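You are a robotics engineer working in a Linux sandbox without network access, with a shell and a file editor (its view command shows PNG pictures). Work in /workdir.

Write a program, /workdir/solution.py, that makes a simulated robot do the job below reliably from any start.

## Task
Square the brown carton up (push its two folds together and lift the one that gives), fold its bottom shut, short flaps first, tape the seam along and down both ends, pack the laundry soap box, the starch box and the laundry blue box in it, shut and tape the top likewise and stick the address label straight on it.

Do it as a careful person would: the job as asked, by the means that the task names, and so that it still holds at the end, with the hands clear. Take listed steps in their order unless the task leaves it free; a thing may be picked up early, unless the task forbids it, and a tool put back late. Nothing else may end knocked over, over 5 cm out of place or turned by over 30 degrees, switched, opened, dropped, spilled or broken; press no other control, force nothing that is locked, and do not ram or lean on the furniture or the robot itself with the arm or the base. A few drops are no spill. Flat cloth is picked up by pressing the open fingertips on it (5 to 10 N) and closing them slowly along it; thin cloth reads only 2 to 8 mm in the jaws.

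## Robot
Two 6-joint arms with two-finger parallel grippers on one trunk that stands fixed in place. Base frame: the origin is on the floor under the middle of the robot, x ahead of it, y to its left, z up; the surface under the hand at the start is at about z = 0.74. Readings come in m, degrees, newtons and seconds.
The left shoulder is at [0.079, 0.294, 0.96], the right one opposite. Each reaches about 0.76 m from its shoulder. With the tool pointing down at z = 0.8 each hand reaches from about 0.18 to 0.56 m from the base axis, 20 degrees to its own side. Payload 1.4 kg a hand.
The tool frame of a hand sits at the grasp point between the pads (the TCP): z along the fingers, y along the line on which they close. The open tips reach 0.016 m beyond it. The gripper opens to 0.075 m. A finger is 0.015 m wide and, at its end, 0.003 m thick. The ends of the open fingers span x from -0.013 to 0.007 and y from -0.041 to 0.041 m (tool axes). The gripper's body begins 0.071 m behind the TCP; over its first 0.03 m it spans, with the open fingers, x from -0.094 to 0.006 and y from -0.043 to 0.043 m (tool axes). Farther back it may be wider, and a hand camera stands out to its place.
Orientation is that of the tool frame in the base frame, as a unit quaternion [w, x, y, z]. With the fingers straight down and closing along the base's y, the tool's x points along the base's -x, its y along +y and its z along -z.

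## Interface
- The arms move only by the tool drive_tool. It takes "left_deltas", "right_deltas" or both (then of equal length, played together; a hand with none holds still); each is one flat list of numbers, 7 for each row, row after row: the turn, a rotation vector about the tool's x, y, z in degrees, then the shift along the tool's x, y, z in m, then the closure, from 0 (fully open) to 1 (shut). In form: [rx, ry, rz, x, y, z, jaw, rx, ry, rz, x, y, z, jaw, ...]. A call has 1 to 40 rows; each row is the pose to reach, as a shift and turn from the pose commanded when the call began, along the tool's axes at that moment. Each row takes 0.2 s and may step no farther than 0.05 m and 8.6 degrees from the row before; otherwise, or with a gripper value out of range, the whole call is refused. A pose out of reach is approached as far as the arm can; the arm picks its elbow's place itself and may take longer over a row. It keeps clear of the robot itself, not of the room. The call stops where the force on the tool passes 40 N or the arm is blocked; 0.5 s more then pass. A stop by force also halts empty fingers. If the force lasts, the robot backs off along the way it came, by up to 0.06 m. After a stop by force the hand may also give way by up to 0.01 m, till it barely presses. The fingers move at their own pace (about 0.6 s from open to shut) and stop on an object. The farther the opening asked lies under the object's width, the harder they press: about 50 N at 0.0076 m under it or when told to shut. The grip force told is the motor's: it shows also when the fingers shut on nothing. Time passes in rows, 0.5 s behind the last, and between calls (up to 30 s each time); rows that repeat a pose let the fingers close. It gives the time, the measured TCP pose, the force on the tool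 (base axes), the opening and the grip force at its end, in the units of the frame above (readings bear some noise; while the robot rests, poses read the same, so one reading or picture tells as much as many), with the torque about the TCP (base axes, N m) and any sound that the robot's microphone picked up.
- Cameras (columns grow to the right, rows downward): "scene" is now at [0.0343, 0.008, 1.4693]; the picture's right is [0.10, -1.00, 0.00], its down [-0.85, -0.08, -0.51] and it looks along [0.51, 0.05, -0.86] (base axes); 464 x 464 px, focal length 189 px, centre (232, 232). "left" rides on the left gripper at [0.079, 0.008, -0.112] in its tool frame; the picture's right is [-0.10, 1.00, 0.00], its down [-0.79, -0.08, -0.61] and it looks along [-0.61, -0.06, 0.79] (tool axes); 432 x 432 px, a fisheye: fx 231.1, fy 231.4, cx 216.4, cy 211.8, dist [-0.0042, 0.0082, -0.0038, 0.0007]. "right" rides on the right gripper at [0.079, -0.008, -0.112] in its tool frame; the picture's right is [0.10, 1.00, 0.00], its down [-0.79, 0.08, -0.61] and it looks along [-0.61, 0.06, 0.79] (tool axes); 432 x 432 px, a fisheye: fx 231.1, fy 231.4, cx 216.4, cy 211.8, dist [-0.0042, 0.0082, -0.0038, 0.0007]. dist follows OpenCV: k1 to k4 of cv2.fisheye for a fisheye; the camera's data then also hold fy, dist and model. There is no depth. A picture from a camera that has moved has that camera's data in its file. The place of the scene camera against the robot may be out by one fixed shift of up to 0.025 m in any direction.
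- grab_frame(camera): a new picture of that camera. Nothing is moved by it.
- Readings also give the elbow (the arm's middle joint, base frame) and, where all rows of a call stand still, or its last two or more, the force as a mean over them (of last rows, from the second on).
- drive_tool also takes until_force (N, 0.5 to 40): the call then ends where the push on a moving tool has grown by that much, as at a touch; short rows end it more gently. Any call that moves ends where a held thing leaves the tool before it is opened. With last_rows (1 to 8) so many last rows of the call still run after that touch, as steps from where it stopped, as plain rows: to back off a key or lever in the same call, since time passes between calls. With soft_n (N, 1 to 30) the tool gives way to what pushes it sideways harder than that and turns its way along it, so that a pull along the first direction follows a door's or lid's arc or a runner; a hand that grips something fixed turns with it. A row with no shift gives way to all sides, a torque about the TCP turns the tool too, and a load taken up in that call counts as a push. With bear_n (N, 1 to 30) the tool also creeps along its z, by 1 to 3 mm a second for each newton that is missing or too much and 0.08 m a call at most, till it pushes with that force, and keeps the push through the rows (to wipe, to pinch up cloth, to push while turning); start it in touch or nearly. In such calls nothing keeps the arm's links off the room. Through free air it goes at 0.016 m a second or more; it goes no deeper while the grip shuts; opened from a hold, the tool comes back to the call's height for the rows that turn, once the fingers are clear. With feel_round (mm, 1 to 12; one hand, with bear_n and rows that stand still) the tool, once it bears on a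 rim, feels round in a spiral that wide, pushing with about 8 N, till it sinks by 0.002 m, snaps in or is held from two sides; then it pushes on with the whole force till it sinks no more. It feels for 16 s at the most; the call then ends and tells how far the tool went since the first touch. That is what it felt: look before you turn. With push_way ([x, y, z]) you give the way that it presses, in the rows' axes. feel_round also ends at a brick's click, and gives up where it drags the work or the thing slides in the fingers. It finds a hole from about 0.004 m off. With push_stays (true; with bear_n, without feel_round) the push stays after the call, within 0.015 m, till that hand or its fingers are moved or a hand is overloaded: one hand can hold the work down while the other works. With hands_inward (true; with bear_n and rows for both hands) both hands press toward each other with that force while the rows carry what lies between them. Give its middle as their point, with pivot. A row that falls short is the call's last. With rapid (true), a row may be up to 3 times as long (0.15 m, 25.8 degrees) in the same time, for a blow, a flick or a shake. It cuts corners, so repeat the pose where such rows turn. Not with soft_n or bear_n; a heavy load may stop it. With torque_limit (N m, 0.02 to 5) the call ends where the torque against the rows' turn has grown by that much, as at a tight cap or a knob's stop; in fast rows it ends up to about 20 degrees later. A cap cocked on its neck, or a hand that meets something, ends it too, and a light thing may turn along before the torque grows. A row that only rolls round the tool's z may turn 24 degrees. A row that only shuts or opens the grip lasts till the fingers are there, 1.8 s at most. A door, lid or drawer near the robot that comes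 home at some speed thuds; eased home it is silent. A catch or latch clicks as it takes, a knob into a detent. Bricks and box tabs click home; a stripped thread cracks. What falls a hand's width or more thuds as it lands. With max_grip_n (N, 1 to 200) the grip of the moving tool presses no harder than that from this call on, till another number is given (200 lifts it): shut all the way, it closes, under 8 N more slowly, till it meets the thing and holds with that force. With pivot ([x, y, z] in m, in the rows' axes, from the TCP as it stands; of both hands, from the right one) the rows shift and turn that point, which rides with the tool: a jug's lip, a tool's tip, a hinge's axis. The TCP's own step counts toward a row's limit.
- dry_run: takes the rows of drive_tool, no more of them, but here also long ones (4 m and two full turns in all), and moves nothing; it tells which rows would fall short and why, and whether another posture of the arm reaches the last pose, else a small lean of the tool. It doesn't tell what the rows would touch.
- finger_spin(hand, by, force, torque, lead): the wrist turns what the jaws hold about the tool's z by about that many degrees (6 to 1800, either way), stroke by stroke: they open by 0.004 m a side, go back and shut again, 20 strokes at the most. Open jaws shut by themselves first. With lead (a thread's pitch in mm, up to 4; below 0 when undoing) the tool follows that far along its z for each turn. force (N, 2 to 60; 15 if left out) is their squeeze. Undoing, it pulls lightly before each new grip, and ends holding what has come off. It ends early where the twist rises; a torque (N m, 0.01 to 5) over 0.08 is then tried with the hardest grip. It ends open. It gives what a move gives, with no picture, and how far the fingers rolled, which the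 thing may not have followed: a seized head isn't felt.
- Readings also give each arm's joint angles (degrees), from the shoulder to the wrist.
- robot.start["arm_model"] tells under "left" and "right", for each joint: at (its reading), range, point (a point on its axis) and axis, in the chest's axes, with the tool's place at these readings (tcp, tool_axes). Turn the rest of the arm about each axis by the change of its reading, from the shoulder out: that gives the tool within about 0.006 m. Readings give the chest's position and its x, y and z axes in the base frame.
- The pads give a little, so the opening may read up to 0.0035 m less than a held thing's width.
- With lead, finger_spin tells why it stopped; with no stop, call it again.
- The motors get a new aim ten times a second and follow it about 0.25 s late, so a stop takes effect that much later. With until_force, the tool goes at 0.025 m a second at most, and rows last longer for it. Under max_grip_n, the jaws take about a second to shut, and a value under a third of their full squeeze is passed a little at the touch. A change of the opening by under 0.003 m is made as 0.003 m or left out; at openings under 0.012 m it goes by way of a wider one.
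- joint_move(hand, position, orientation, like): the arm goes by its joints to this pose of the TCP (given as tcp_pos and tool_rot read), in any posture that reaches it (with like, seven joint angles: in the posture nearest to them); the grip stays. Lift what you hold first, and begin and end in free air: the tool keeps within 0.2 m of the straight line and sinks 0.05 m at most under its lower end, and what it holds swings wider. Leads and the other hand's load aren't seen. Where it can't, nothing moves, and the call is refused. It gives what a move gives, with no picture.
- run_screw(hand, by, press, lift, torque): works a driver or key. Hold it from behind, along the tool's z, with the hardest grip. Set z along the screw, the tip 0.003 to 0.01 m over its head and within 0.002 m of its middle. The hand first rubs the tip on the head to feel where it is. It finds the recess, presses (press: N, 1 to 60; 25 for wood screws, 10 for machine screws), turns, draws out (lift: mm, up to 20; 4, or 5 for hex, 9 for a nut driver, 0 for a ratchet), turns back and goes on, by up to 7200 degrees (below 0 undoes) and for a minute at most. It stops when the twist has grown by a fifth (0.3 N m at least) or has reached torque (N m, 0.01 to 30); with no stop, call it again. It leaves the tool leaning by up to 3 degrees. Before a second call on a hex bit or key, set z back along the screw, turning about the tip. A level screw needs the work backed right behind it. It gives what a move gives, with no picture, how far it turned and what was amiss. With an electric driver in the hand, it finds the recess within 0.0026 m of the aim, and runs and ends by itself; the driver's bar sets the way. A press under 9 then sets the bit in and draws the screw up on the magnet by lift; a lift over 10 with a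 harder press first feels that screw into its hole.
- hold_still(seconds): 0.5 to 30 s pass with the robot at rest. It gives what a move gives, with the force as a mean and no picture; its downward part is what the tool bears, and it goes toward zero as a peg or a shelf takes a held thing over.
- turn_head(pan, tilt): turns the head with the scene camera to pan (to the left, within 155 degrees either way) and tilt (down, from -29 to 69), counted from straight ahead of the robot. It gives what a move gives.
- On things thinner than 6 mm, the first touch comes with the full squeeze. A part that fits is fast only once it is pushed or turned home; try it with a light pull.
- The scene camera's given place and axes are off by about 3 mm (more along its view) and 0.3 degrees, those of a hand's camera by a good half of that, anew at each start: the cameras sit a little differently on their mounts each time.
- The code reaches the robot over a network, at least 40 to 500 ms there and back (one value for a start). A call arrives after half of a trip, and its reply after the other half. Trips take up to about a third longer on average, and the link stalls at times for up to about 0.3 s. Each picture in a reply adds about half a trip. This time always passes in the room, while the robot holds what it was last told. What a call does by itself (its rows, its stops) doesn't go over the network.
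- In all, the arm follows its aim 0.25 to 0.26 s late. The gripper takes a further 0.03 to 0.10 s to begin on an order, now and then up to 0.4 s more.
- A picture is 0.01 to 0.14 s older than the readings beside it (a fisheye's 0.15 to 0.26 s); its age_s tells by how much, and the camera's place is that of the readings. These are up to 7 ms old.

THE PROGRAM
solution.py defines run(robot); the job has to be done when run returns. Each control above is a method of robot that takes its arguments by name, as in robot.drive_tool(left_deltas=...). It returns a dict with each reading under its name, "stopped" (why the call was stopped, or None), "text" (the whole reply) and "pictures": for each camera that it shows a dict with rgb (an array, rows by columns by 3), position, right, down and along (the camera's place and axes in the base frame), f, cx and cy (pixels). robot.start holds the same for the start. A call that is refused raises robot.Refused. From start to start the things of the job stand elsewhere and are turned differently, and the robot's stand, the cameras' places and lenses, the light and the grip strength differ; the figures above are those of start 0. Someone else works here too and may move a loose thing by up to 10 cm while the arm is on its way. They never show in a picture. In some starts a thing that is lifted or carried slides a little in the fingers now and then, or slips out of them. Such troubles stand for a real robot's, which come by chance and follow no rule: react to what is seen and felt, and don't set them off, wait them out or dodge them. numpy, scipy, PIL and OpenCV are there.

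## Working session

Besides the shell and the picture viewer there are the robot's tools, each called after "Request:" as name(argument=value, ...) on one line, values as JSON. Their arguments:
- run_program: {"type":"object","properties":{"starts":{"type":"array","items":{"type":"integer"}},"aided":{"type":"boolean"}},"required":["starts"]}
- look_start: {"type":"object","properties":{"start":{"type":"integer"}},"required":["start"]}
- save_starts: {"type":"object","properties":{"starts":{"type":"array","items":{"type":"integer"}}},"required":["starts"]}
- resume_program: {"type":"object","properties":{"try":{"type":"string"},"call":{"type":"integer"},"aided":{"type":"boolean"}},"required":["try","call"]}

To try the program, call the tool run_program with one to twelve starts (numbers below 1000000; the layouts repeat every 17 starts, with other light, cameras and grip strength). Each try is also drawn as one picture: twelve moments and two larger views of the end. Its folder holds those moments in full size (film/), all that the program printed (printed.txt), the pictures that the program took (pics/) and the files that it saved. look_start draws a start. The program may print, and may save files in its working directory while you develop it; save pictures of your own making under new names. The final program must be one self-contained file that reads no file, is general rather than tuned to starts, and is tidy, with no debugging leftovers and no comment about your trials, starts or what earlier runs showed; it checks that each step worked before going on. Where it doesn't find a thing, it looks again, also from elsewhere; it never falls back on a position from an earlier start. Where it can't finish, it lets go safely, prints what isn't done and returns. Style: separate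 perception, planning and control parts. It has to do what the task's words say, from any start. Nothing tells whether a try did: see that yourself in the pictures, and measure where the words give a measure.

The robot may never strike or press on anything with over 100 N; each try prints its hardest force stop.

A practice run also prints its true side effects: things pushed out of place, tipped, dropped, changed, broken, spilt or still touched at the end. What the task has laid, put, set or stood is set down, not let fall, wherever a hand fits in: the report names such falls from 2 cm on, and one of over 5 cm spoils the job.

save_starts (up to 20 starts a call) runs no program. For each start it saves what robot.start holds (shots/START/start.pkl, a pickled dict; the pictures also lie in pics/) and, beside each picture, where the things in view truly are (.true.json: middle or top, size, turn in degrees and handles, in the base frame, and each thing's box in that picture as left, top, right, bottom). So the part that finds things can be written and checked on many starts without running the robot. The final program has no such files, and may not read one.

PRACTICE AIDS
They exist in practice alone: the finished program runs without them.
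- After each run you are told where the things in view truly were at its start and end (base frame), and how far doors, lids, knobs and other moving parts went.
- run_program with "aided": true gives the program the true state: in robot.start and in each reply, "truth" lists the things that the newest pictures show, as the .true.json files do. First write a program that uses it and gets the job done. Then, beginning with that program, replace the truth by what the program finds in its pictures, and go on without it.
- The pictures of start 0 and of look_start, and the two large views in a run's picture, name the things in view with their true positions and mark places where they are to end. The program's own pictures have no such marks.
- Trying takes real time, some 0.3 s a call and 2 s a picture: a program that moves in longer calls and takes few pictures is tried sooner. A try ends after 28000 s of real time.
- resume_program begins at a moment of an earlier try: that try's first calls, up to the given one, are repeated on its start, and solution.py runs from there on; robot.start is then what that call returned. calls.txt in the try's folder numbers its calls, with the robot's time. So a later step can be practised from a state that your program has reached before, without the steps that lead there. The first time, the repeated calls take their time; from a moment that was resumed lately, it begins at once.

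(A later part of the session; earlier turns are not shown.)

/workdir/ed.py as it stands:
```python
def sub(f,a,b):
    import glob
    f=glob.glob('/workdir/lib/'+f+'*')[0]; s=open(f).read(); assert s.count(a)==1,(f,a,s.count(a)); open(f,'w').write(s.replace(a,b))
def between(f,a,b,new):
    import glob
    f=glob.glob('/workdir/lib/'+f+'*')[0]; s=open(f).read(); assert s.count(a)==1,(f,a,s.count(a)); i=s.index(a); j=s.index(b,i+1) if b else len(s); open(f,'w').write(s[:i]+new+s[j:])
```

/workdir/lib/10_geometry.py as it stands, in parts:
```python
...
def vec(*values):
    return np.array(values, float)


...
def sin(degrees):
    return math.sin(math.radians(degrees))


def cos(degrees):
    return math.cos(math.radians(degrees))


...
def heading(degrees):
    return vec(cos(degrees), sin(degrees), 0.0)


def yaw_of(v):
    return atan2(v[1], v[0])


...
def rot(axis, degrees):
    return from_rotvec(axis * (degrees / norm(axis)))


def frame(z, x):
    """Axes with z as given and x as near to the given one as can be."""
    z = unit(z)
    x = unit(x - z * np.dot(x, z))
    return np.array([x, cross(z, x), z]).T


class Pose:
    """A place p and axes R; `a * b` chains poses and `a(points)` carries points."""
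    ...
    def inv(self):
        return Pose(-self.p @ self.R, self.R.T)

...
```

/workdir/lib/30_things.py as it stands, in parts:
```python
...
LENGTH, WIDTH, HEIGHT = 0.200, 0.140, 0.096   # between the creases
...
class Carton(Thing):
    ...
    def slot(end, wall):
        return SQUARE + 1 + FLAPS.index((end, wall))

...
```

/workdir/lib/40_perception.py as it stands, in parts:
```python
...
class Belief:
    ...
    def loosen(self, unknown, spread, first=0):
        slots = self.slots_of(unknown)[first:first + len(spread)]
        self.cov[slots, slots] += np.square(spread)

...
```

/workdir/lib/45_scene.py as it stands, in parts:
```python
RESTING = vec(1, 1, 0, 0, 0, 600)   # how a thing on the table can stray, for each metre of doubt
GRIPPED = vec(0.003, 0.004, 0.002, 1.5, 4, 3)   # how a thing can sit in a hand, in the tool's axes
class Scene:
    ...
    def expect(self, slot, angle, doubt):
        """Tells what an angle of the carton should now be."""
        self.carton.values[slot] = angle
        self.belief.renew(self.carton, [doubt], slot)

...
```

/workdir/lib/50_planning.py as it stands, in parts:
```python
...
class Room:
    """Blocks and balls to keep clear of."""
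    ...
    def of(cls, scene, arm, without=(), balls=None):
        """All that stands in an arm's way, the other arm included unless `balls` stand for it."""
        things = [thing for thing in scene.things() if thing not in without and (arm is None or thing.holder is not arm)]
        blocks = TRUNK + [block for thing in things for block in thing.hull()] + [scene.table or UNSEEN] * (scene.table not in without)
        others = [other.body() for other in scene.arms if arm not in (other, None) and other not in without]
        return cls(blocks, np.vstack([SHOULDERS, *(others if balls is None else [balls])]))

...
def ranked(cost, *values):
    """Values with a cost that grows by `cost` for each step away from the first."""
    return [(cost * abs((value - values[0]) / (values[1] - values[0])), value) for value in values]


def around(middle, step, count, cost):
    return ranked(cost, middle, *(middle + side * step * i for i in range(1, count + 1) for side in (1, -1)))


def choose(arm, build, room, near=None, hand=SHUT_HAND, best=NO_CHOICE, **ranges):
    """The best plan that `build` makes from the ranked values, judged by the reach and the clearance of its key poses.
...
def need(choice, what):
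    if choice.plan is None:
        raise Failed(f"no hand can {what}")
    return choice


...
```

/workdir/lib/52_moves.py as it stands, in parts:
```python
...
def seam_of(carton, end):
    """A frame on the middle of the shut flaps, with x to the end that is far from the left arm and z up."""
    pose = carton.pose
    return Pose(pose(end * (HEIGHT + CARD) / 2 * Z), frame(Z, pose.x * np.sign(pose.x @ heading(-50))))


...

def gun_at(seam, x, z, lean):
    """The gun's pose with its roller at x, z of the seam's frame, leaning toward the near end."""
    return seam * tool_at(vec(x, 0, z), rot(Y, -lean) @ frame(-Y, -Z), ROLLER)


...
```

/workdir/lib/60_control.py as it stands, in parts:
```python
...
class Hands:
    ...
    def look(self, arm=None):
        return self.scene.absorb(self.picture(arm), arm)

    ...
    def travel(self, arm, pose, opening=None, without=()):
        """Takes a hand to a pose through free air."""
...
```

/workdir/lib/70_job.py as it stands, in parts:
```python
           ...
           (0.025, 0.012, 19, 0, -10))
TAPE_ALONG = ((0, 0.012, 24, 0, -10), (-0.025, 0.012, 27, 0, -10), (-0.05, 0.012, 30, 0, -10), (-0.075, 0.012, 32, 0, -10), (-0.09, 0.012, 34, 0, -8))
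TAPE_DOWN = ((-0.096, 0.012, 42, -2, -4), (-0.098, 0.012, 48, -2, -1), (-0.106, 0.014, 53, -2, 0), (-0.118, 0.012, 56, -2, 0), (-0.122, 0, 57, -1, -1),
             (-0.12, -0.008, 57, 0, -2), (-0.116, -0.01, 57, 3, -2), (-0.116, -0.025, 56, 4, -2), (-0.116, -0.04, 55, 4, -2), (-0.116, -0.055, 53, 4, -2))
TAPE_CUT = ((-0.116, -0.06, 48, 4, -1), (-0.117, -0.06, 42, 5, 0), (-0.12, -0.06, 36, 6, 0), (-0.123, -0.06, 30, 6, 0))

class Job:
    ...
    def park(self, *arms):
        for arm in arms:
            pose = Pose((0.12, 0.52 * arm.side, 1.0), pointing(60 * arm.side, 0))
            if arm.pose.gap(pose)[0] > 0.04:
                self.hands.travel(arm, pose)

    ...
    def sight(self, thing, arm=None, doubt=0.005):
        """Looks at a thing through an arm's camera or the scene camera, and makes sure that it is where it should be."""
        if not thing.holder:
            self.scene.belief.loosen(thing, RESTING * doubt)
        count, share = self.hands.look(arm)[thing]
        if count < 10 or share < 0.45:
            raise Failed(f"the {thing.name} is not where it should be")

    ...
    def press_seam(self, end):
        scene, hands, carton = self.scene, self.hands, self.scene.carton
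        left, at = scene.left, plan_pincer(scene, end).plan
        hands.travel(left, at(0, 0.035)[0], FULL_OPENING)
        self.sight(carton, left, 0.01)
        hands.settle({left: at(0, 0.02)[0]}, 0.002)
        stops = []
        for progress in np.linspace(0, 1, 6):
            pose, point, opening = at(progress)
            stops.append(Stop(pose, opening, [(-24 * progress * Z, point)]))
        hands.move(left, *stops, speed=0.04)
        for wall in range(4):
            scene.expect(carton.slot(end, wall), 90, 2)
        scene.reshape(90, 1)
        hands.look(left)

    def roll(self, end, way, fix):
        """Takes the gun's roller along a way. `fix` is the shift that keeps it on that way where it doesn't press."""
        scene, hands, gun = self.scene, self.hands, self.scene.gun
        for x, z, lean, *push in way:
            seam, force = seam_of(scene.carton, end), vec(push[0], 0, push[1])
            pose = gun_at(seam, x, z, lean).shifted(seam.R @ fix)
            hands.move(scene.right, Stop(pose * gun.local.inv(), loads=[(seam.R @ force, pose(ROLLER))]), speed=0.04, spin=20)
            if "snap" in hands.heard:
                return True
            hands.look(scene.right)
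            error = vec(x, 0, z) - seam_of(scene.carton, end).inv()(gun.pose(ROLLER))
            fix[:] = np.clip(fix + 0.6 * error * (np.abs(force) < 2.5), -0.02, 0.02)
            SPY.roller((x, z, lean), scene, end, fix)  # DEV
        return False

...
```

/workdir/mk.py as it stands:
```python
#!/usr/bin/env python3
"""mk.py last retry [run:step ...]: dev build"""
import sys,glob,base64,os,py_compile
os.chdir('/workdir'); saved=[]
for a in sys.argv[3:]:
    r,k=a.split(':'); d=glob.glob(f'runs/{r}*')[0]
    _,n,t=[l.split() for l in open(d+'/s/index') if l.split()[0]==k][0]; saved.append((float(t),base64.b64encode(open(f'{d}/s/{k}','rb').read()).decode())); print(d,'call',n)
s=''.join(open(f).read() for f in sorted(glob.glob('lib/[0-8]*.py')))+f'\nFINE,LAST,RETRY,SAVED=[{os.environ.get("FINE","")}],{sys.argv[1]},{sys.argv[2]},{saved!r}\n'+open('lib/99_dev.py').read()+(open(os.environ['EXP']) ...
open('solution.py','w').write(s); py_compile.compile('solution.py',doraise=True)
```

View /workdir/v/m.png

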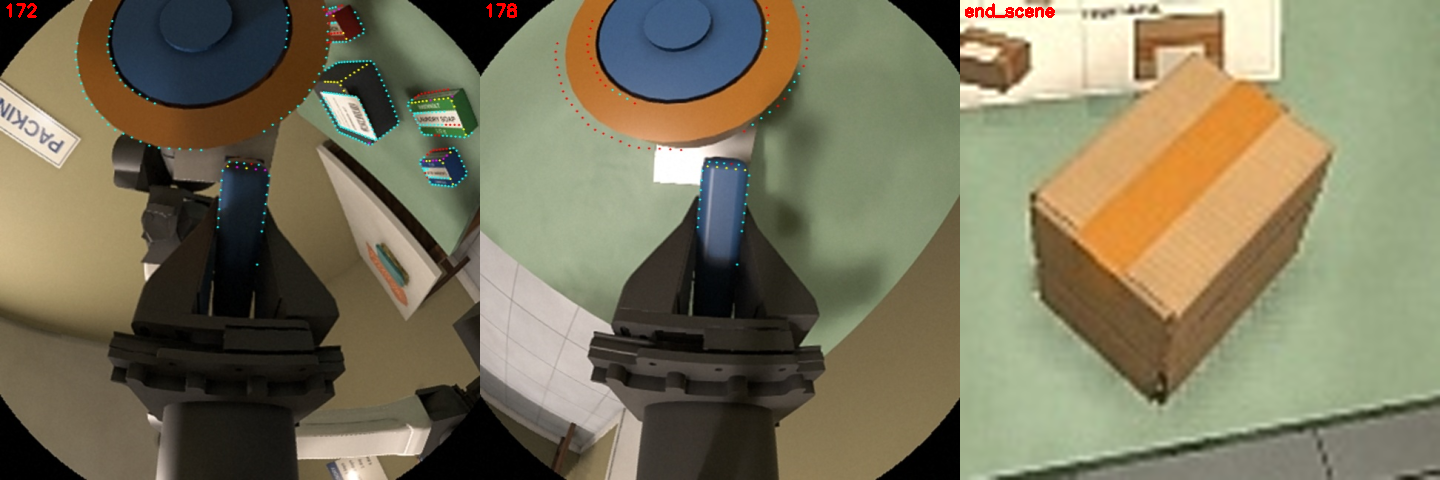

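```bash
cd /workdir; cat lib/50_planning.py lib/54_places.py; sed -n 1,151p lib/20_arm.py
```

```text
# ============================================================================
# Planning: free ways, and the choice among ways to do a thing
# ============================================================================

class Failed(Exception):
    pass


TRUNK = [Block(Pose((0, 0, 0.7)), (0.335, 0.86, 0.325)), Block(Pose((-0.05, 0, 1.0)), (0.09, 0.09, 1.2))]
SHOULDERS = np.array([(0.06, 0.3 * side, z, radius) for side in (1, -1) for z, radius in ((0.88, 0.06), (0.93, 0.062), (0.985, 0.068))])
UNSEEN = Block(Pose((0.6, 0, 0.7)), (0.9, 2, 0.28))   # kept clear of until the table has been looked at
TIPS = 8   # so many of a hand's balls belong to its fingertips
CAMERA = 5   # and so many of the last to its camera
SHUT_HAND, OPEN_HAND = hand_balls(0), hand_balls(FULL_OPENING)


class Room:
    """Blocks and balls to keep clear of."""

    def __init__(self, blocks, balls=None):
        self.solids, self.balls = Solids(blocks), balls

    @classmethod
    def of(cls, scene, arm, without=(), balls=None):
        """All that stands in an arm's way, the other arm included unless `balls` stand for it."""
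        things = [thing for thing in scene.things() if thing not in without and (arm is None or thing.holder is not arm)]
        blocks = TRUNK + [block for thing in things for block in thing.hull()] + [scene.table or UNSEEN] * (scene.table not in without)
        others = [other.body() for other in scene.arms if arm not in (other, None) and other not in without]
        return cls(blocks, np.vstack([SHOULDERS, *(others if balls is None else [balls])]))

    def gap(self, balls):
        gap = self.solids.gap(balls)
        if self.balls is None:
            return gap
        return min(gap, float((cdist(balls[:, :3], self.balls[:, :3]) - balls[:, 3:] - self.balls[:, 3]).min()))


def joint_line(a, b, step=4.0):
    return np.linspace(a, b, 2 + int(np.abs(b - a).max() / step))


def find_way(starts, goals, gap_at):
    """Postures from starts[0] to goals[0] between which the arm keeps well clear, or as clear as at the ends; or None.

    The further starts and goals are postures near them that are worth trying on the way.
    """
    ends = [(end, gap_at(end)) for end in (starts[0], goals[0])]

    def clear(a, b):
        line = joint_line(a, b, 3.0)
        return all(gap_at(joints) >= min([wanted] + [gap - 0.003 + wanted / 30 * np.abs(joints - end).max() for end, gap in ends])
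                   for joints in line[np.argsort(np.abs(np.linspace(-1, 1, len(line))))])

    random = np.random.default_rng(0)
    for wanted in (0.03, 0.018, 0.009):
        trees = [[[end]] + [[end, via] for via in vias if clear(end, via)] for end, *vias in (starts, goals)]
        for out, back in sorted(product(*trees), key=lambda pair: len(pair[0]) + len(pair[1])):
            if clear(out[-1], back[-1]):
                return out + back[::-1]
        for attempt in range(250):
            own, other = trees[attempt % 2], trees[1 - attempt % 2]
            branch = own[random.integers(len(own))]
            toward = (other[0][0] - branch[-1]) * random.uniform(0, 0.6) * random.integers(2)
            via = branch[-1] + toward + random.normal(vec(0, -10, -8, 0, 0, 0), min(8 + attempt / 5, 30)) * random.uniform(0.3, 1)
            via = np.clip(via, JOINT_LOW + 5, JOINT_HIGH - 5)
            if not clear(branch[-1], via):
                continue
            own.append(branch + [via])
            for rest in (other[0], min(other, key=lambda way: np.abs(way[-1] - via).max())):
                if clear(via, rest[-1]):
                    way = own[-1] + rest[::-1]
                    return way[::-1] if attempt % 2 else way
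    return None


def escapes(arm, pose):
    """Postures in which the hand has drawn back or risen from a pose."""
    solved = [arm.solve(arm.eased(away)) for away in (pose.backed(0.06), pose.shifted(0.06 * Z), pose.shifted(0.13 * Z))]
    return [joints for joints, margin in solved if margin > 0]


Choice = namedtuple("Choice", "cost arm plan values")
NO_CHOICE = Choice(45.0, None, None, None)


def lack(have, wanted):
    return (1 - min(have, wanted) / wanted) ** 2


def ranked(cost, *values):
    """Values with a cost that grows by `cost` for each step away from the first."""
    return [(cost * abs((value - values[0]) / (values[1] - values[0])), value) for value in values]


def around(middle, step, count, cost):
    return ranked(cost, middle, *(middle + side * step * i for i in range(1, count + 1) for side in (1, -1)))


def choose(arm, build, room, near=None, hand=SHUT_HAND, best=NO_CHOICE, **ranges):
    """The best plan that `build` makes from the ranked values, judged by the reach and the clearance of its key poses.

    `build` returns a plan and its key poses. `near` is what the fingertips may touch and the rest of the hand may come close to.
    """
    options = [(sum(cost for cost, _ in option), [value for _, value in option]) for option in product(*ranges.values())]
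    for cost, values in sorted(options, key=lambda option: option[0]):
        if cost >= best.cost:
            break
        values = dict(zip(ranges, values))
        plan, poses = build(**values)
        if plan is None:
            continue
        postures, margin = [], 99.0
        for pose in poses:
            joints, own_margin = arm.solve(pose)
            postures.append(joints)
            margin = min(margin, own_margin)
            if margin < 0:
                break
        cost += 14 * lack(margin, 15)
        if margin < 0 or cost >= best.cost:
            continue
        bodies = [arm.balls(joints, hand) for joints in postures]
        cost += 25 * lack(room.gap(np.vstack(bodies)), 0.025)
        if near and cost < best.cost:
            cost += 15 * lack(near.gap(np.vstack([body[TIPS:] for body in bodies])), 0.012)
        if cost < best.cost:
            best = Choice(cost, arm, plan, values)
    return best


def need(choice, what):
    if choice.plan is None:
        raise Failed(f"no hand can {what}")
    return choice


def body_at(arm, poses, hand=SHUT_HAND):
    return np.vstack([arm.balls(arm.solve(pose)[0], hand) for pose in poses])


# ============================================================================
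# Planning: where to work
# ============================================================================

WORK_PLACE, WORK_HEADING = vec(0.41, -0.15), -52


def plan_gun_move(scene, goal):
    """The grip, with the camera on the handle's side, by which the gun goes to one of the ranked poses `goal`."""
    def build(goal, tilt):
        grip = handle_grip(0, tilt)
        return (grip, goal), [(pose * grip).backed(back) for pose in (goal, scene.gun.pose) for back in (0, 0.07)]

    room = Room.of(scene, scene.right, (scene.gun, scene.table, scene.left))
    return need(choose(scene.right, build, room, hand=OPEN_HAND, goal=goal, tilt=ranked(0.5, 15, 25, 5, 35)), "move the tape gun")


def gun_rests(scene):
    """Ranked poses, clear of the work, from which the gun can be taken with the taping grip."""
    room, rests = Room.of(scene, None, (scene.gun, scene.table)), []
    for x, y, yaw in product(np.arange(0.26, 0.58, 0.04), np.arange(-0.74, -0.44, 0.04), range(-180, 180, 15)):
        rest = Pose((x, y, TABLE_Z + scene.gun.height), rot(Z, yaw))
        margin = scene.right.margin(rest * TAPING_GRIP, (rest * TAPING_GRIP).backed(0.07))
        if margin > 5 and on_table(scene, scene.gun.hull(rest)[1].corners(), 0.04):
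            balls = cover(scene.gun.hull(rest))
            apart = np.linalg.norm(balls[:, :2] - WORK_PLACE, axis=1).min()
            cost = 14 * lack(margin, 15) + 20 * lack(room.gap(balls), 0.09) + 20 * lack(apart - 0.25, 0.1)
            rests.append((cost + 5 * norm(rest.p - scene.gun.pose.p) + rest.gap(scene.gun.pose)[1] / 100, rest))
    return rests


def work_costs(scene, pose, end):
    """The costs of all that is done to that end of the carton at `pose`, one after the other."""
    done = {(BOTTOM, wall): 90 for wall in range(4) if end == TOP}
    opened = scene.imagine(pose, done)
    half_shut = scene.imagine(pose, {**done, **{(end, wall): 85 for wall in SHORT_WALLS}})
    shut = scene.imagine(pose, {**done, **{(end, wall): 90 for wall in range(4)}})
    yield 14 * lack(scene.right.margin(*(gun_at(seam_of(shut.carton, end), *key) * TAPING_GRIP for key in GUN_KEYS)), 15)
    yield plan_pincer(shut, end).cost
    yield plan_anchor(shut, end).cost
    yield sum(choice.cost for choice in plan_long_flaps(half_shut, end))
    for wall in SHORT_WALLS:
        yield plan_stroke(opened, end, wall).cost
    if end == BOTTOM:
        yield sum(choice.cost for choice in plan_squeeze(shut)[1])
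        return
    yield plan_label(shut).cost
    for box in scene.boxes:
        yield plan_packing(opened, box, None, [scene.right]).cost


def plan_work_place(scene, end, plan_getting_there):
    """The choice that `plan_getting_there` gives for the pose at which the work on that end goes best."""
    room, places = Room.of(scene, None, (scene.carton, scene.table)), []
    for dx, dy, turn in product((0, 0.03, -0.03, 0.06, -0.06, 0.09), (0, 0.04, -0.04, 0.08, -0.08, -0.12), (0, 8, -8, 16, -16)):
        pose = standing(WORK_PLACE + (dx, dy), WORK_HEADING + turn, end)
        if on_table(scene, Block(pose, (LENGTH, WIDTH, 0.1)).corners(), 0.015):
            apron = cover([Block(Pose((*pose.p[:2], TABLE_Z + 0.03), pose.R), (LENGTH, WIDTH, 0))])
            places.append((25 * lack(room.gap(apron), 0.07) + 20 * math.hypot(dx, dy) + abs(turn) / 10, pose))
    best = Choice(2 * NO_CHOICE.cost, None, None, None)
    for count, (cost, pose) in enumerate(sorted(places, key=lambda place: place[0])):
        if best.cost < 24 + count:
            break
        try:
            for part in work_costs(scene, pose, end):
                cost += part
                if cost > best.cost:
                    break
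            else:
                choice = plan_getting_there(scene, end, pose)
                best = min(best, choice._replace(cost=cost + choice.cost), key=lambda choice: choice.cost)
        except Failed:
            continue
    return need(best, "bring the carton to a place of work")


# ============================================================================
# Arm model
# ============================================================================

FULL_OPENING = 0.075
UPPER_ARM, FOREARM, FOREARM_CRANK, WRIST_LINK = 0.264, 0.2523, 13.76, 0.074
TCP_FROM_WRIST = vec(0.044, 0.0, 0.1663)
TIP = vec(0, 0, 0.016)
JOINT_LOW = vec(-148, -88, 2, -88, 2, -118)
JOINT_HIGH = vec(173, 118, 175, 88, 178, 118)
JOINT_STIFFNESS = vec(4.2, 4.2, 4.2, 0.24, 0.24, 0.2)   # N m per degree


def hand_balls(opening):
    """Balls (x, y, z, radius in tool axes) that cover a hand, from the fingertips up."""
    balls = []
    for z, back, thickness in ((0.0145, -0.007, 0.003), (0.002, -0.018, 0.006), (-0.011, -0.03, 0.009), (-0.024, -0.043, 0.013),
                               (-0.037, -0.057, 0.017), (-0.049, -0.076, 0.021), (-0.061, -0.094, 0.024)):
        for x in np.linspace(0.008 - thickness / 2, back + thickness / 2, 2 + int(-back / 0.024)):
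            balls += [(x, side * (opening + thickness) / 2, z, thickness / 2 + 0.001) for side in (-1, 1)]
    balls += [(x, y, -0.083, 0.014) for x in np.linspace(-0.082, -0.006, 4) for y in np.linspace(-0.032, 0.032, 4)]
    balls += [(-0.078, 0, -0.1, 0.018)] + [(-0.042, 0, z, 0.031) for z in np.linspace(-0.11, -0.19, 4)]
    balls += [(x, 0, -0.12, 0.010) for x in (0.0, 0.02, 0.04, 0.06)] + [(0.086, 0, -0.121, 0.024)]
    return np.array(balls)


def carried(pose, balls):
    return np.column_stack([pose(balls[:, :3]), balls[:, 3]])


class Arm:
    """An arm's kinematics. `values` tells how it truly stands against its readings: base, joints and tool."""

    SPREAD = vec(0.012, 0.006, 0.006, *[0.8] * 3, 0.7, 0.8, 0.8, 2.5, 1.8, 2.2, *[0.002] * 3, *[0.5] * 3)
    DRIFT = vec(*[0.0005] * 3, *[0.0] * 3, 0.1, 0.15, 0.15, 0.5, 0.4, 0.4, *[0.0005] * 3, *[0.1] * 3)

    def __init__(self, name):
        self.name = name
        self.side = 1.0 if name == "left" else -1.0
        self.mount = vec(0.06, 0.3 * self.side, 0.96)
        self.reading = Pose()
        self.opening = FULL_OPENING
        self.set(np.zeros(len(self.SPREAD)))

    def set(self, values):
        self.values = values
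        self.base = nudge(values[:6]).shifted(self.mount)
        self.offsets = values[6:12]
        self.tool = nudge(values[12:])
        self.base_inv, self.tool_inv = self.base.inv(), self.tool.inv()

    def _solve(self, pose):
        wrist = pose.p - pose.R @ TCP_FROM_WRIST
        azimuth = yaw_of(wrist)
        c, s = cos(azimuth), sin(azimuth)
        (x0, y0, z0), (x1, y1, z1), (x2, y2, z2) = pose.R.tolist()
        swing = math.degrees(math.asin(max(-1.0, min(1.0, c * z1 - s * z0))))
        pitch = (atan2(c * z0 + s * z1, z2) + 45) % 360 - 45
        cp, sp = cos(pitch), sin(pitch)
        out, up = math.hypot(wrist[0], wrist[1]) - 0.02 - WRIST_LINK * sp, wrist[2] - WRIST_LINK * cp
        span = math.hypot(out, up)
        cosine = (span ** 2 - UPPER_ARM ** 2 - FOREARM ** 2) / (2 * UPPER_ARM * FOREARM)
        bend = math.degrees(math.acos(max(-1.0, min(1.0, cosine))))
        shoulder = atan2(out, up) - atan2(FOREARM * sin(bend), UPPER_ARM + FOREARM * cos(bend))
        elbow = bend + FOREARM_CRANK
        roll = atan2(sp * y2 - cp * (c * y0 + s * y1), cp * (c * x0 + s * x1) - sp * x2)
        joints = vec(-self.side * azimuth, shoulder, elbow, pitch - shoulder - elbow, 90 + self.side * swing, -self.side * roll)
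        return joints, 1000 * (UPPER_ARM + FOREARM - 0.003 - span)

    def _links(self, joints):
        out = heading(-self.side * joints[0])
        across = vec(-out[1], out[0], 0.0)

        def lean(degrees):
            return sin(degrees) * out + cos(degrees) * Z

        pitch = joints[1] + joints[2] + joints[3]
        shoulder = 0.02 * out
        elbow = shoulder + UPPER_ARM * lean(joints[1])
        knuckle = elbow + FOREARM * lean(joints[1] + joints[2] - FOREARM_CRANK)
        wrist = knuckle + WRIST_LINK * lean(pitch)
        swing = self.side * (joints[4] - 90)
        z, x = cos(swing) * lean(pitch) + sin(swing) * across, lean(pitch + 90)
        R = rot(z, -self.side * joints[5]) @ np.array([x, cross(z, x), z]).T
        return np.array([shoulder, elbow, knuckle, wrist]), Pose(wrist + R @ TCP_FROM_WRIST, R)

    def solve(self, pose):
        """Joint readings for a true tool pose and their least distance from a limit (below 0: out of reach)."""
        joints, stretch = self._solve(self.base_inv * pose * self.tool_inv)
        joints -= self.offsets
        return joints, min(min(joints - JOINT_LOW), min(JOINT_HIGH - joints), stretch + 0.6 * self.offsets[2])

    def margin(self, *poses):
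        return min(self.solve(pose)[1] for pose in poses)

    def eased(self, pose):
        """The pose, turned about the fingertips as little as brings it within reach."""
        for _ in range(10):
            margin, tip = self.margin(pose), pose(TIP)
            if margin > 2:
                break
            slope = vec(*(self.margin(pose.turned(rot(axis, 1), tip)) - margin for axis in (X, Y, Z))) + 1e-9
            pose = pose.turned(rot(slope, min((2.5 - margin) / norm(slope), 2.5)), tip)
        return pose

    def at(self, joints):
        """The true tool pose for joint readings."""
        return self.base * self._links(joints + self.offsets)[1] * self.tool

    def joints_read(self, reading):
        return self._solve(reading.shifted(-self.mount))[0]

    def reading_at(self, joints):
        return self._links(joints)[1].shifted(self.mount)

    @property
    def joints(self):
        return self.joints_read(self.reading)

    @property
    def pose(self):
        return self.at(self.joints)

    def give(self, joints, loads):
        """How far the command must lie beyond the joints for the soft arm to exert the loads (force, point)."""
        links, tool = self._links(joints + self.offsets)
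        shoulder, elbow, knuckle, wrist = self.base(links)
        across = heading(90 - self.side * joints[0])
        axes = (-self.side * Z, across, across, across, self.side * cross(unit(wrist - knuckle), across), -self.side * tool.z)
        pivots = (self.base.p, shoulder, elbow, knuckle, wrist, wrist)
        return [sum(axis @ cross(point - pivot, force) for force, point in loads) for axis, pivot in zip(axes, pivots)] / JOINT_STIFFNESS

    def balls(self, joints, on_tool):
        """Balls that cover the arm, with the balls `on_tool` riding on its tool."""
        links, tool = self._links(joints + self.offsets)
        shoulder, elbow, knuckle, wrist = self.base(links)
        across = heading(90 - self.side * joints[0])
        crank = elbow + 0.06 * rot(across, FOREARM_CRANK - 90) @ unit(knuckle - elbow)
        outward = cross(unit(wrist - knuckle), across)
        centres = LINK_MIX @ np.array([shoulder, elbow, crank, knuckle, wrist, outward])
        return np.vstack([carried(self.base * tool * self.tool, on_tool), np.column_stack([centres, LINK_RADII])])

    def body(self):
        return self.balls(self.joints, hand_balls(self.opening))


LINK_MIX = np.vstack([np.linspace([0.3, 0.7, 0, 0, 0, 0], [0, 1, 0, 0, 0, 0], 2), np.linspace([0, 0, 1, 0, 0, 0], [0, 0, 0, 1, 0, 0], 7),
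                      [[0, 0, 0, 0, 1, 0.08], [0, 0, 0, 0, 1, 0.045], [0, 0, 0, 0.5, 0.5, 0.05]]])
LINK_RADII = np.r_[0.06, 0.07, np.linspace(0.06, 0.048, 7), 0.032, 0.032, 0.04]
```

```bash
cd /workdir; cat lib/30_things.py; sed -n 1,136p lib/10_geometry.py | grep -E '^(def|class|    def|[A-Z_, ]+ =|import|from)'
```

```text
# ============================================================================
# Shapes of the things
# ============================================================================

TABLE_Z = 0.74
BROWN, ORANGE, RED, GREEN, BLUE, WHITE, DARK, TABLETOP = range(8)
CORNERS = np.array(list(product((-1.0, 1.0), repeat=3)))


class Block:
    """An oblong with its middle and axes at `pose`."""

    def __init__(self, pose, size, colour=DARK):
        self.pose, self.size, self.colour = pose, np.asarray(size, float), colour

    def corners(self):
        return self.pose(CORNERS * self.size / 2)

    def moved(self, pose):
        return Block(pose * self.pose, self.size, self.colour)


def cover(blocks):
    """Small balls all over the blocks."""
    grids = [block.pose(np.array(list(product(*(np.linspace(-side / 2, side / 2, 2 + int(side / 0.06)) if side > 0.005 else (0.0,)
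                                                 for side in block.size))))) for block in blocks]
    return np.pad(np.vstack(grids), ((0, 0), (0, 1)), constant_values=0.002)


def disc(middle, radius, height, colour, count):
    side = 2 * radius * tan(90 / count)
    return [Block(Pose(middle, rot(Z, 180 * i / count)), (2 * radius, side, height), colour) for i in range(count)]


class Solids:
    """Many blocks, for quick distances and rays."""

    def __init__(self, blocks):
        self.blocks = blocks
        self.p = np.array([block.pose.p for block in blocks])
        self.R = np.array([block.pose.R for block in blocks])
        self.half = np.array([block.size / 2 for block in blocks])

    def gap(self, balls):
        """Least distance between the blocks and the balls."""
        q = np.abs((balls[:, :3] - self.p[:, None]) @ self.R) - self.half[:, None]
        distance = np.sqrt((np.maximum(q, 0) ** 2).sum(axis=2)) + np.minimum(q.max(axis=2), 0)
        return float((distance - balls[:, 3]).min())

    def cast(self, origin, rays):
        """For each ray, the first block that it meets (or -1), how far off, and the normal of that face."""
        first, depth, normal = np.full(len(rays), -1), np.full(len(rays), 9.0), np.zeros((len(rays), 3))
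        for index, (p, R, half) in enumerate(zip(self.p, self.R, self.half)):
            near = np.flatnonzero((rays @ (p - origin)) ** 2 > (p - origin) @ (p - origin) - half @ half)
            start, slope = (origin - p) @ R, 1 / (rays[near] @ R + 1e-12)
            enter, leave = -start * slope - half * np.abs(slope), -start * slope + half * np.abs(slope)
            distance = enter.max(axis=1)
            hit = (distance > 0) & (distance < leave.min(axis=1)) & (distance < depth[near] - 1e-5)
            first[near[hit]], depth[near[hit]], normal[near[hit]] = index, distance[hit], R.T[enter[hit].argmax(axis=1)]
        return first, depth, normal


class Thing:
    """A thing on the table or in a hand. `values` is its shift and turn from where it was last put."""

    def __init__(self, name, parts, height, symmetry=180, hull=None, weight=0.0):
        self.name, self.own_parts, self.own_hull = name, parts, hull
        self.height, self.symmetry, self.weight = height, symmetry, weight
        self.values = np.zeros(6)
        self.found = False
        self.put(Pose((0, 0, TABLE_Z + height)))

    def set(self, values):
        self.values = values

    def put(self, pose, holder=None):
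        self.holder = holder
        self.anchor = Pose(pose.p)
        self.attitude = (holder.pose if holder else self.anchor).inv() * pose
        self.set(np.r_[np.zeros(6), self.values[6:]])

    @property
    def local(self):
        return nudge(self.values) * self.attitude

    @property
    def pose(self):
        return (self.holder.pose if self.holder else self.anchor) * self.local

    def parts(self):
        return self.own_parts

    def blocks(self, pose=None):
        """The blocks whose edges show in pictures."""
        pose = pose or self.pose
        return [part.moved(pose) for part in self.parts()]

    def hull(self, pose=None):
        """The blocks that hold all of it."""
        pose = pose or self.pose
        return [part.moved(pose) for part in self.own_hull or self.parts()]

    def balls(self):
        return cover(self.hull(Pose()))


def packet(name, size, colour):
    band = Block(Pose(size[2] / 2 * Z), (0.97 * size[0], 0.36 * size[1], 0.0002), WHITE)
    body = Block(Pose(), size, colour)
    return Thing(name, [body, band], size[2] / 2, hull=[body], weight=1.0)


HANDLE = Block(Pose((-0.0865, -0.018, 0)), (0.131, 0.02, 0.03), BLUE)
ROLL = vec(0.0385, 0.009, 0.0)
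ROLLER = vec(0.141, -0.050, 0.0)
LABEL = Block(Pose((0, -0.026, 0.0378)), (0.076, 0.114, 0.0005), WHITE)


def tape_gun():
    nose = Block(Pose(ROLLER), (0.02, 0.02, 0.052))
    parts = [HANDLE, nose, *disc(ROLL, 0.0532, 0.05, ORANGE, 8), *disc(ROLL, 0.0364, 0.051, BLUE, 6)]
    hull = [HANDLE, Block(Pose((0.07, -0.035, 0)), (0.166, 0.054, 0.058)), *disc(ROLL, 0.054, 0.058, ORANGE, 4)]
    return Thing("tape gun", parts, 0.029, 360, hull, 5.3)


def label_feeder():
    return Thing("label feeder", [Block(Pose((0, 0.004, -0.001)), (0.118, 0.107, 0.073)), LABEL], 0.0375, 360)


def leaflet():
    return Thing("leaflet", [Block(Pose(R=rot(X, -30)), (0.422, 0.001, 0.302), WHITE)], 0.135, 360)


LENGTH, WIDTH, HEIGHT = 0.200, 0.140, 0.096   # between the creases
CARD, FLAP = 0.004, 0.072
BOTTOM, TOP = -1, 1
LEFT, BACK, RIGHT, FRONT = range(4)
SHORT_WALLS, LONG_WALLS = (LEFT, RIGHT), (BACK, FRONT)
FLAPS = list(product((BOTTOM, TOP), range(4)))
SQUARE = 6   # index of the angle by which the carton is opened; the flaps' angles follow it


class Carton(Thing):
    """Its x goes to the left wall, y to the back wall and z to the top. Squared, and with a flap shut, the angle is 90."""

    def __init__(self):
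        super().__init__("carton", None, WIDTH / 2 + CARD)
        self.values = np.r_[np.zeros(6), 2.0, np.zeros(len(FLAPS))]
        self.put(Pose(self.anchor.p, frame(X, Y)))

    @property
    def square(self):
        return self.values[SQUARE]

    @staticmethod
    def slot(end, wall):
        return SQUARE + 1 + FLAPS.index((end, wall))

    def angle(self, end, wall):
        return self.values[self.slot(end, wall)]

    def wall(self, wall):
        """A wall's middle in the carton's frame, with x along it, y to the inside and z to the top; and its length."""
        long_side, short_side = LENGTH * X, WIDTH * heading(180 - self.square)
        along = (short_side, -long_side, -short_side, long_side)[wall]
        middle = ((long_side, short_side, -long_side, -short_side)[wall] + short_side - WIDTH * Y) / 2
        R = frame(Z, along)
        return Pose(middle - CARD / 2 * R[:, 1], R), norm(along)

    def middle(self):
        return self.pose((self.wall(FRONT)[0].p + self.wall(BACK)[0].p) / 2)

    def hinge(self, end, wall):
        """A flap's hinge in the carton's frame, with x along it, y to the inside and z the way that the open flap stands."""
        rise = HEIGHT / 2 - (CARD if wall in SHORT_WALLS else 0)
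        return self.wall(wall)[0] * Pose(end * rise * Z, np.diag([end, 1.0, end]))

    def flap(self, end, wall, angle):
        """The hinge's frame turned along with the flap."""
        return self.hinge(end, wall) * Pose(R=rot(X, -angle))

    def parts(self):
        """The four walls, then the flaps in the order of FLAPS."""
        walls = [self.wall(wall) for wall in range(4)]
        parts = [Block(pose, (length, CARD, HEIGHT - 2 * CARD * (wall in SHORT_WALLS)), BROWN) for wall, (pose, length) in enumerate(walls)]
        for end, wall in FLAPS:
            middle = self.flap(end, wall, self.angle(end, wall)) * Pose(FLAP / 2 * Z)
            parts.append(Block(middle, (walls[wall][1] - 0.006, CARD, FLAP), BROWN))
        return parts

    def blocks_but(self, end, *walls):
        """All blocks but those of some flaps."""
        left_out = [4 + FLAPS.index((end, wall)) for wall in walls]
        return [block for index, block in enumerate(self.blocks()) if index not in left_out]
import copy
import math
import re
from collections import namedtuple
from functools import partial
from itertools import product
import cv2
import numpy as np
from scipy import ndimage
from scipy.spatial.distance import cdist
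from scipy.spatial.transform import Rotation
X, Y, Z = np.eye(3)
def vec(*values):
def norm(v):
def unit(v):
def cross(a, b):
def sin(degrees):
def cos(degrees):
def tan(degrees):
def atan2(y, x):
def wrap(degrees, period=360.0):
def heading(degrees):
def yaw_of(v):
def from_rotvec(degrees):
def rotvec(R):
def rot(axis, degrees):
def frame(z, x):
class Pose:
    def __init__(self, p=np.zeros(3), R=np.eye(3)):
    def __mul__(self, other):
    def __call__(self, points):
    def inv(self):
    def shifted(self, d):
    def backed(self, distance):
    def turned(self, R, about=None):
    def toward(self, other, t):
    def gap(self, other):
def nudge(values):
def pointing(azimuth, tilt, roll=0.0):
def tool_at(point, R, spot):
```

```bash
cd /workdir; cat > /tmp/e1.py <<'EOF'
from ed import *
sub('70','''        if not thing.holder:
            self.scene.belief.loosen(thing, RESTING * doubt)
''','''        self.scene.belief.loosen(thing, 0.7 * GRIPPED if thing.holder else RESTING * doubt)
''')
sub('70','''            hands.look(scene.right)
            error =''','''            scene.belief.loosen(gun, 0.15 * GRIPPED)
            hands.look(scene.right)
            error =''')
between('70','TAPE_ALONG = ','TAPE_CUT = ','''TAPE_ALONG = ((0, 0.012, 25, 0, -10), (-0.025, 0.012, 30, 0, -10), (-0.048, 0.012, 35, 0, -10), (-0.066, 0.012, 40, 0, -9), (-0.08, 0.012, 44, 0, -7),
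              (-0.09, 0.012, 47, 0, -5))
TAPE_DOWN = ((-0.098, 0.012, 50, 0, -3), (-0.106, 0.013, 53, 0, -1), (-0.116, 0.01, 56, 0, 0), (-0.121, 0, 57, 0, 0), (-0.119, -0.008, 57, 1, 0),
             (-0.116, -0.01, 57, 4, 0), (-0.116, -0.025, 56, 5, 0), (-0.116, -0.04, 55, 5, 0), (-0.116, -0.055, 53, 5, 0))
''')
sub('70','TAPE_CUT = ((-0.116, -0.06, 48, 4, -1), (-0.117, -0.06, 42, 5, 0), (-0.12, -0.06, 36, 6, 0), (-0.123, -0.06, 30, 6, 0))','TAPE_CUT = ((-0.116, -0.06, 48, 5, 0), (-0.117, -0.06, 42, 5, 0), (-0.12, -0.06, 36, 6, 0), (-0.123, -0.06, 30, 6, 0))')
sub('52','''def gun_at(seam, x, z, lean):''','''def plan_view(scene, arm, target, azimuth, elevation):
    """A pose from which the arm's camera sees a point from about that direction."""
    def build(azimuth, elevation, distance, roll, aside):
        sight = -(cos(elevation) * heading(azimuth) + sin(elevation) * Z)
        camera = Pose(target - distance * sight, rot(sight, roll) @ frame(sight, heading(azimuth + 90)) @ rot(X, aside))
        pose = camera * scene.lens[arm].inv()
        return pose, [pose]

    return need(choose(arm, build, Room.of(scene, arm, scene.arms), azimuth=around(azimuth, 20, 2, 1.0), elevation=around(elevation, 12, 2, 1.0),
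                       distance=ranked(1.0, 0.2, 0.24, 0.28), roll=around(0, 45, 4, 0.1), aside=ranked(0.3, 0, 15, 30)), "look at the carton")


def gun_at(seam, x, z, lean):''')
sub('70','''        for wall in range(4):
            scene.expect(carton.slot(end, wall), 90, 0.3)
''','''        for wall in range(4):
            scene.expect(carton.slot(end, wall), 90, 0.3)
        for arm in scene.arms:
            seam = seam_of(carton, end)
            hands.travel(arm, plan_view(scene, arm, seam(vec(-arm.side * LENGTH / 2, 0, -0.02)), yaw_of(-arm.side * seam.x), 35).plan, 0)
            self.sight(carton, arm)
        self.park(*scene.arms)
''')
EOF
python3 /tmp/e1.py; ./mk.py 30 0 075_start0:7
```

```text
runs/075_start0 call 98
```

Request:
resume_program(try="075_start0", call=98, aided=true)

```text
start 0: the program ran to its end; ended at 383 s after 106 calls; force stops 1, the hardest at 43 N; side effects: order carton right is still touched; order carton left top is still touched; picture: runs/076_start0/film.png
truly, at the start (base frame, m): brown carton middle [0.445, -0.088, 0.742], turned -88.0 degrees; laundry soap box middle [0.358, 0.17, 0.755], turned -145.0 degrees; brown carton inside top [0.403, -0.09, 0.813], turned -88.0 degrees; starch box middle [0.535, 0.088, 0.758], turned -168.0 degrees; laundry blue box middle [0.346, 0.267, 0.757], turned 44.0 degrees; address label middle [0.499, 0.217, 0.815], turned -71.0 degrees; brown carton left bottom flap middle [0.364, -0.061, 0.748], turned to 0.0 degrees (shut 90.0, open 0.0); label feeder middle [0.523, 0.225, 0.777], turned -71.0 degrees; brown carton front bottom flap middle [0.361, -0.092, 0.742], turned to 0.0 degrees (shut 90.0, open 0.0); brown carton left wall middle [0.444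, -0.058, 0.748], turned to 2.0 degrees (shut 90.0, open 0.0); brown carton back bottom flap middle [0.366, -0.231, 0.751], turned to 0.0 degrees (shut 90.0, open 0.0); brown carton back wall middle [0.45, -0.228, 0.751], turned to 178.0 degrees (shut 90.0, open 0.0); brown carton left top flap middle [0.524, -0.055, 0.748], turned to 0.0 degrees (shut 90.0, open 0.0); brown carton front top flap middle [0.529, -0.085, 0.742], turned to 0.0 degrees (shut 90.0, open 0.0); brown carton back top flap middle [0.534, -0.225, 0.751], turned to 0.0 degrees (shut 90.0, open 0.0)
truly, at the end (base frame, m): brown carton middle [0.424, -0.149, 0.859], turned -87.0 degrees; laundry soap box middle [0.358, 0.17, 0.755], turned -145.0 degrees; brown carton inside top [0.496, -0.145, 0.901], turned -87.0 degrees; starch box middle [0.535, 0.088, 0.758], turned -168.0 degrees; laundry blue box middle [0.346, 0.267, 0.757], turned 44.0 degrees; address label middle [0.499, 0.217, 0.815], turned -71.0 degrees; brown carton left top flap middle [0.491, -0.047, 0.779], turned to 2.4 degrees (shut 90.0, open 0.0); brown carton left wall middle [0.491, -0.045, 0.859], turned to 88.4 degrees (shut 90.0, open 0.0); brown carton right bottom flap middle [0.5, -0.213, 0.903], turned to 89.9 degrees (shut 90.0, open 0.0); brown carton right wall middle [0.501, -0.249, 0.859], turned to 88.4 degrees (shut 90.0, open 0.0); brown carton front bottom flap middle [0.46, -0.147, 0.907], turned to 90.1 degrees (shut 90.0, open 0.0); brown carton left bottom flap middle [0.492, -0.081, 0.903], turned to 89.9 degrees (shut 90.0, open 0.0); brown carton front top flap middle [0.422, -0.149, 0.775], turned to -2.8 degrees (shut 90.0, open 0.0); brown carton back bottom flap middle [0.532, -0.147, 0.907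], turned to 90.2 degrees (shut 90.0, open 0.0); brown carton right top flap middle [0.501, -0.249, 0.779], turned to -1.1 degrees (shut 90.0, open 0.0); brown carton back wall middle [0.568, -0.145, 0.859], turned to 91.6 degrees (shut 90.0, open 0.0)
truly, parts that move: brown carton left bottom flap turns from 90 (shut) to 0 (open) degrees: 0 at the start, 0 to 97.2 on the way, 89.9 at the end; brown carton front bottom flap turns from 90 (shut) to 0 (open) degrees: 0 at the start, -1.5 to 90.4 on the way, 90.1 at the end; brown carton left wall turns from 90 (shut) to 0 (open) degrees: 2 at the start, 2 to 88.5 on the way, 88.4 at the end; brown carton back bottom flap turns from 90 (shut) to 0 (open) degrees: 0 at the start, -6.2 to 90.3 on the way, 90.2 at the end; brown carton back wall turns from 90 (shut) to 0 (open) degrees: 178 at the start, 91.5 to 178 on the way, 91.6 at the end; brown carton left top flap turns from 90 (shut) to 0 (open) degrees: 0 at the start, 0 to 2.4 on the way, 2.4 at the end; brown carton front top flap turns from 90 (shut) to 0 (open) degrees: 0 at the start, -16.7 to 1.5 on the way, -2.8 at the end; brown carton back top flap turns from 90 (shut) to 0 (open) degrees: 0 at the start, 0 to 3.1 on the way, 0.7 at the end
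FAILED 8 lay the carton over a move was stopped: stopped in row 3 (right hand): the force on the tool passed its limit at 43 N (the readings are from after the stop); the commanded pose is now the measured one
```

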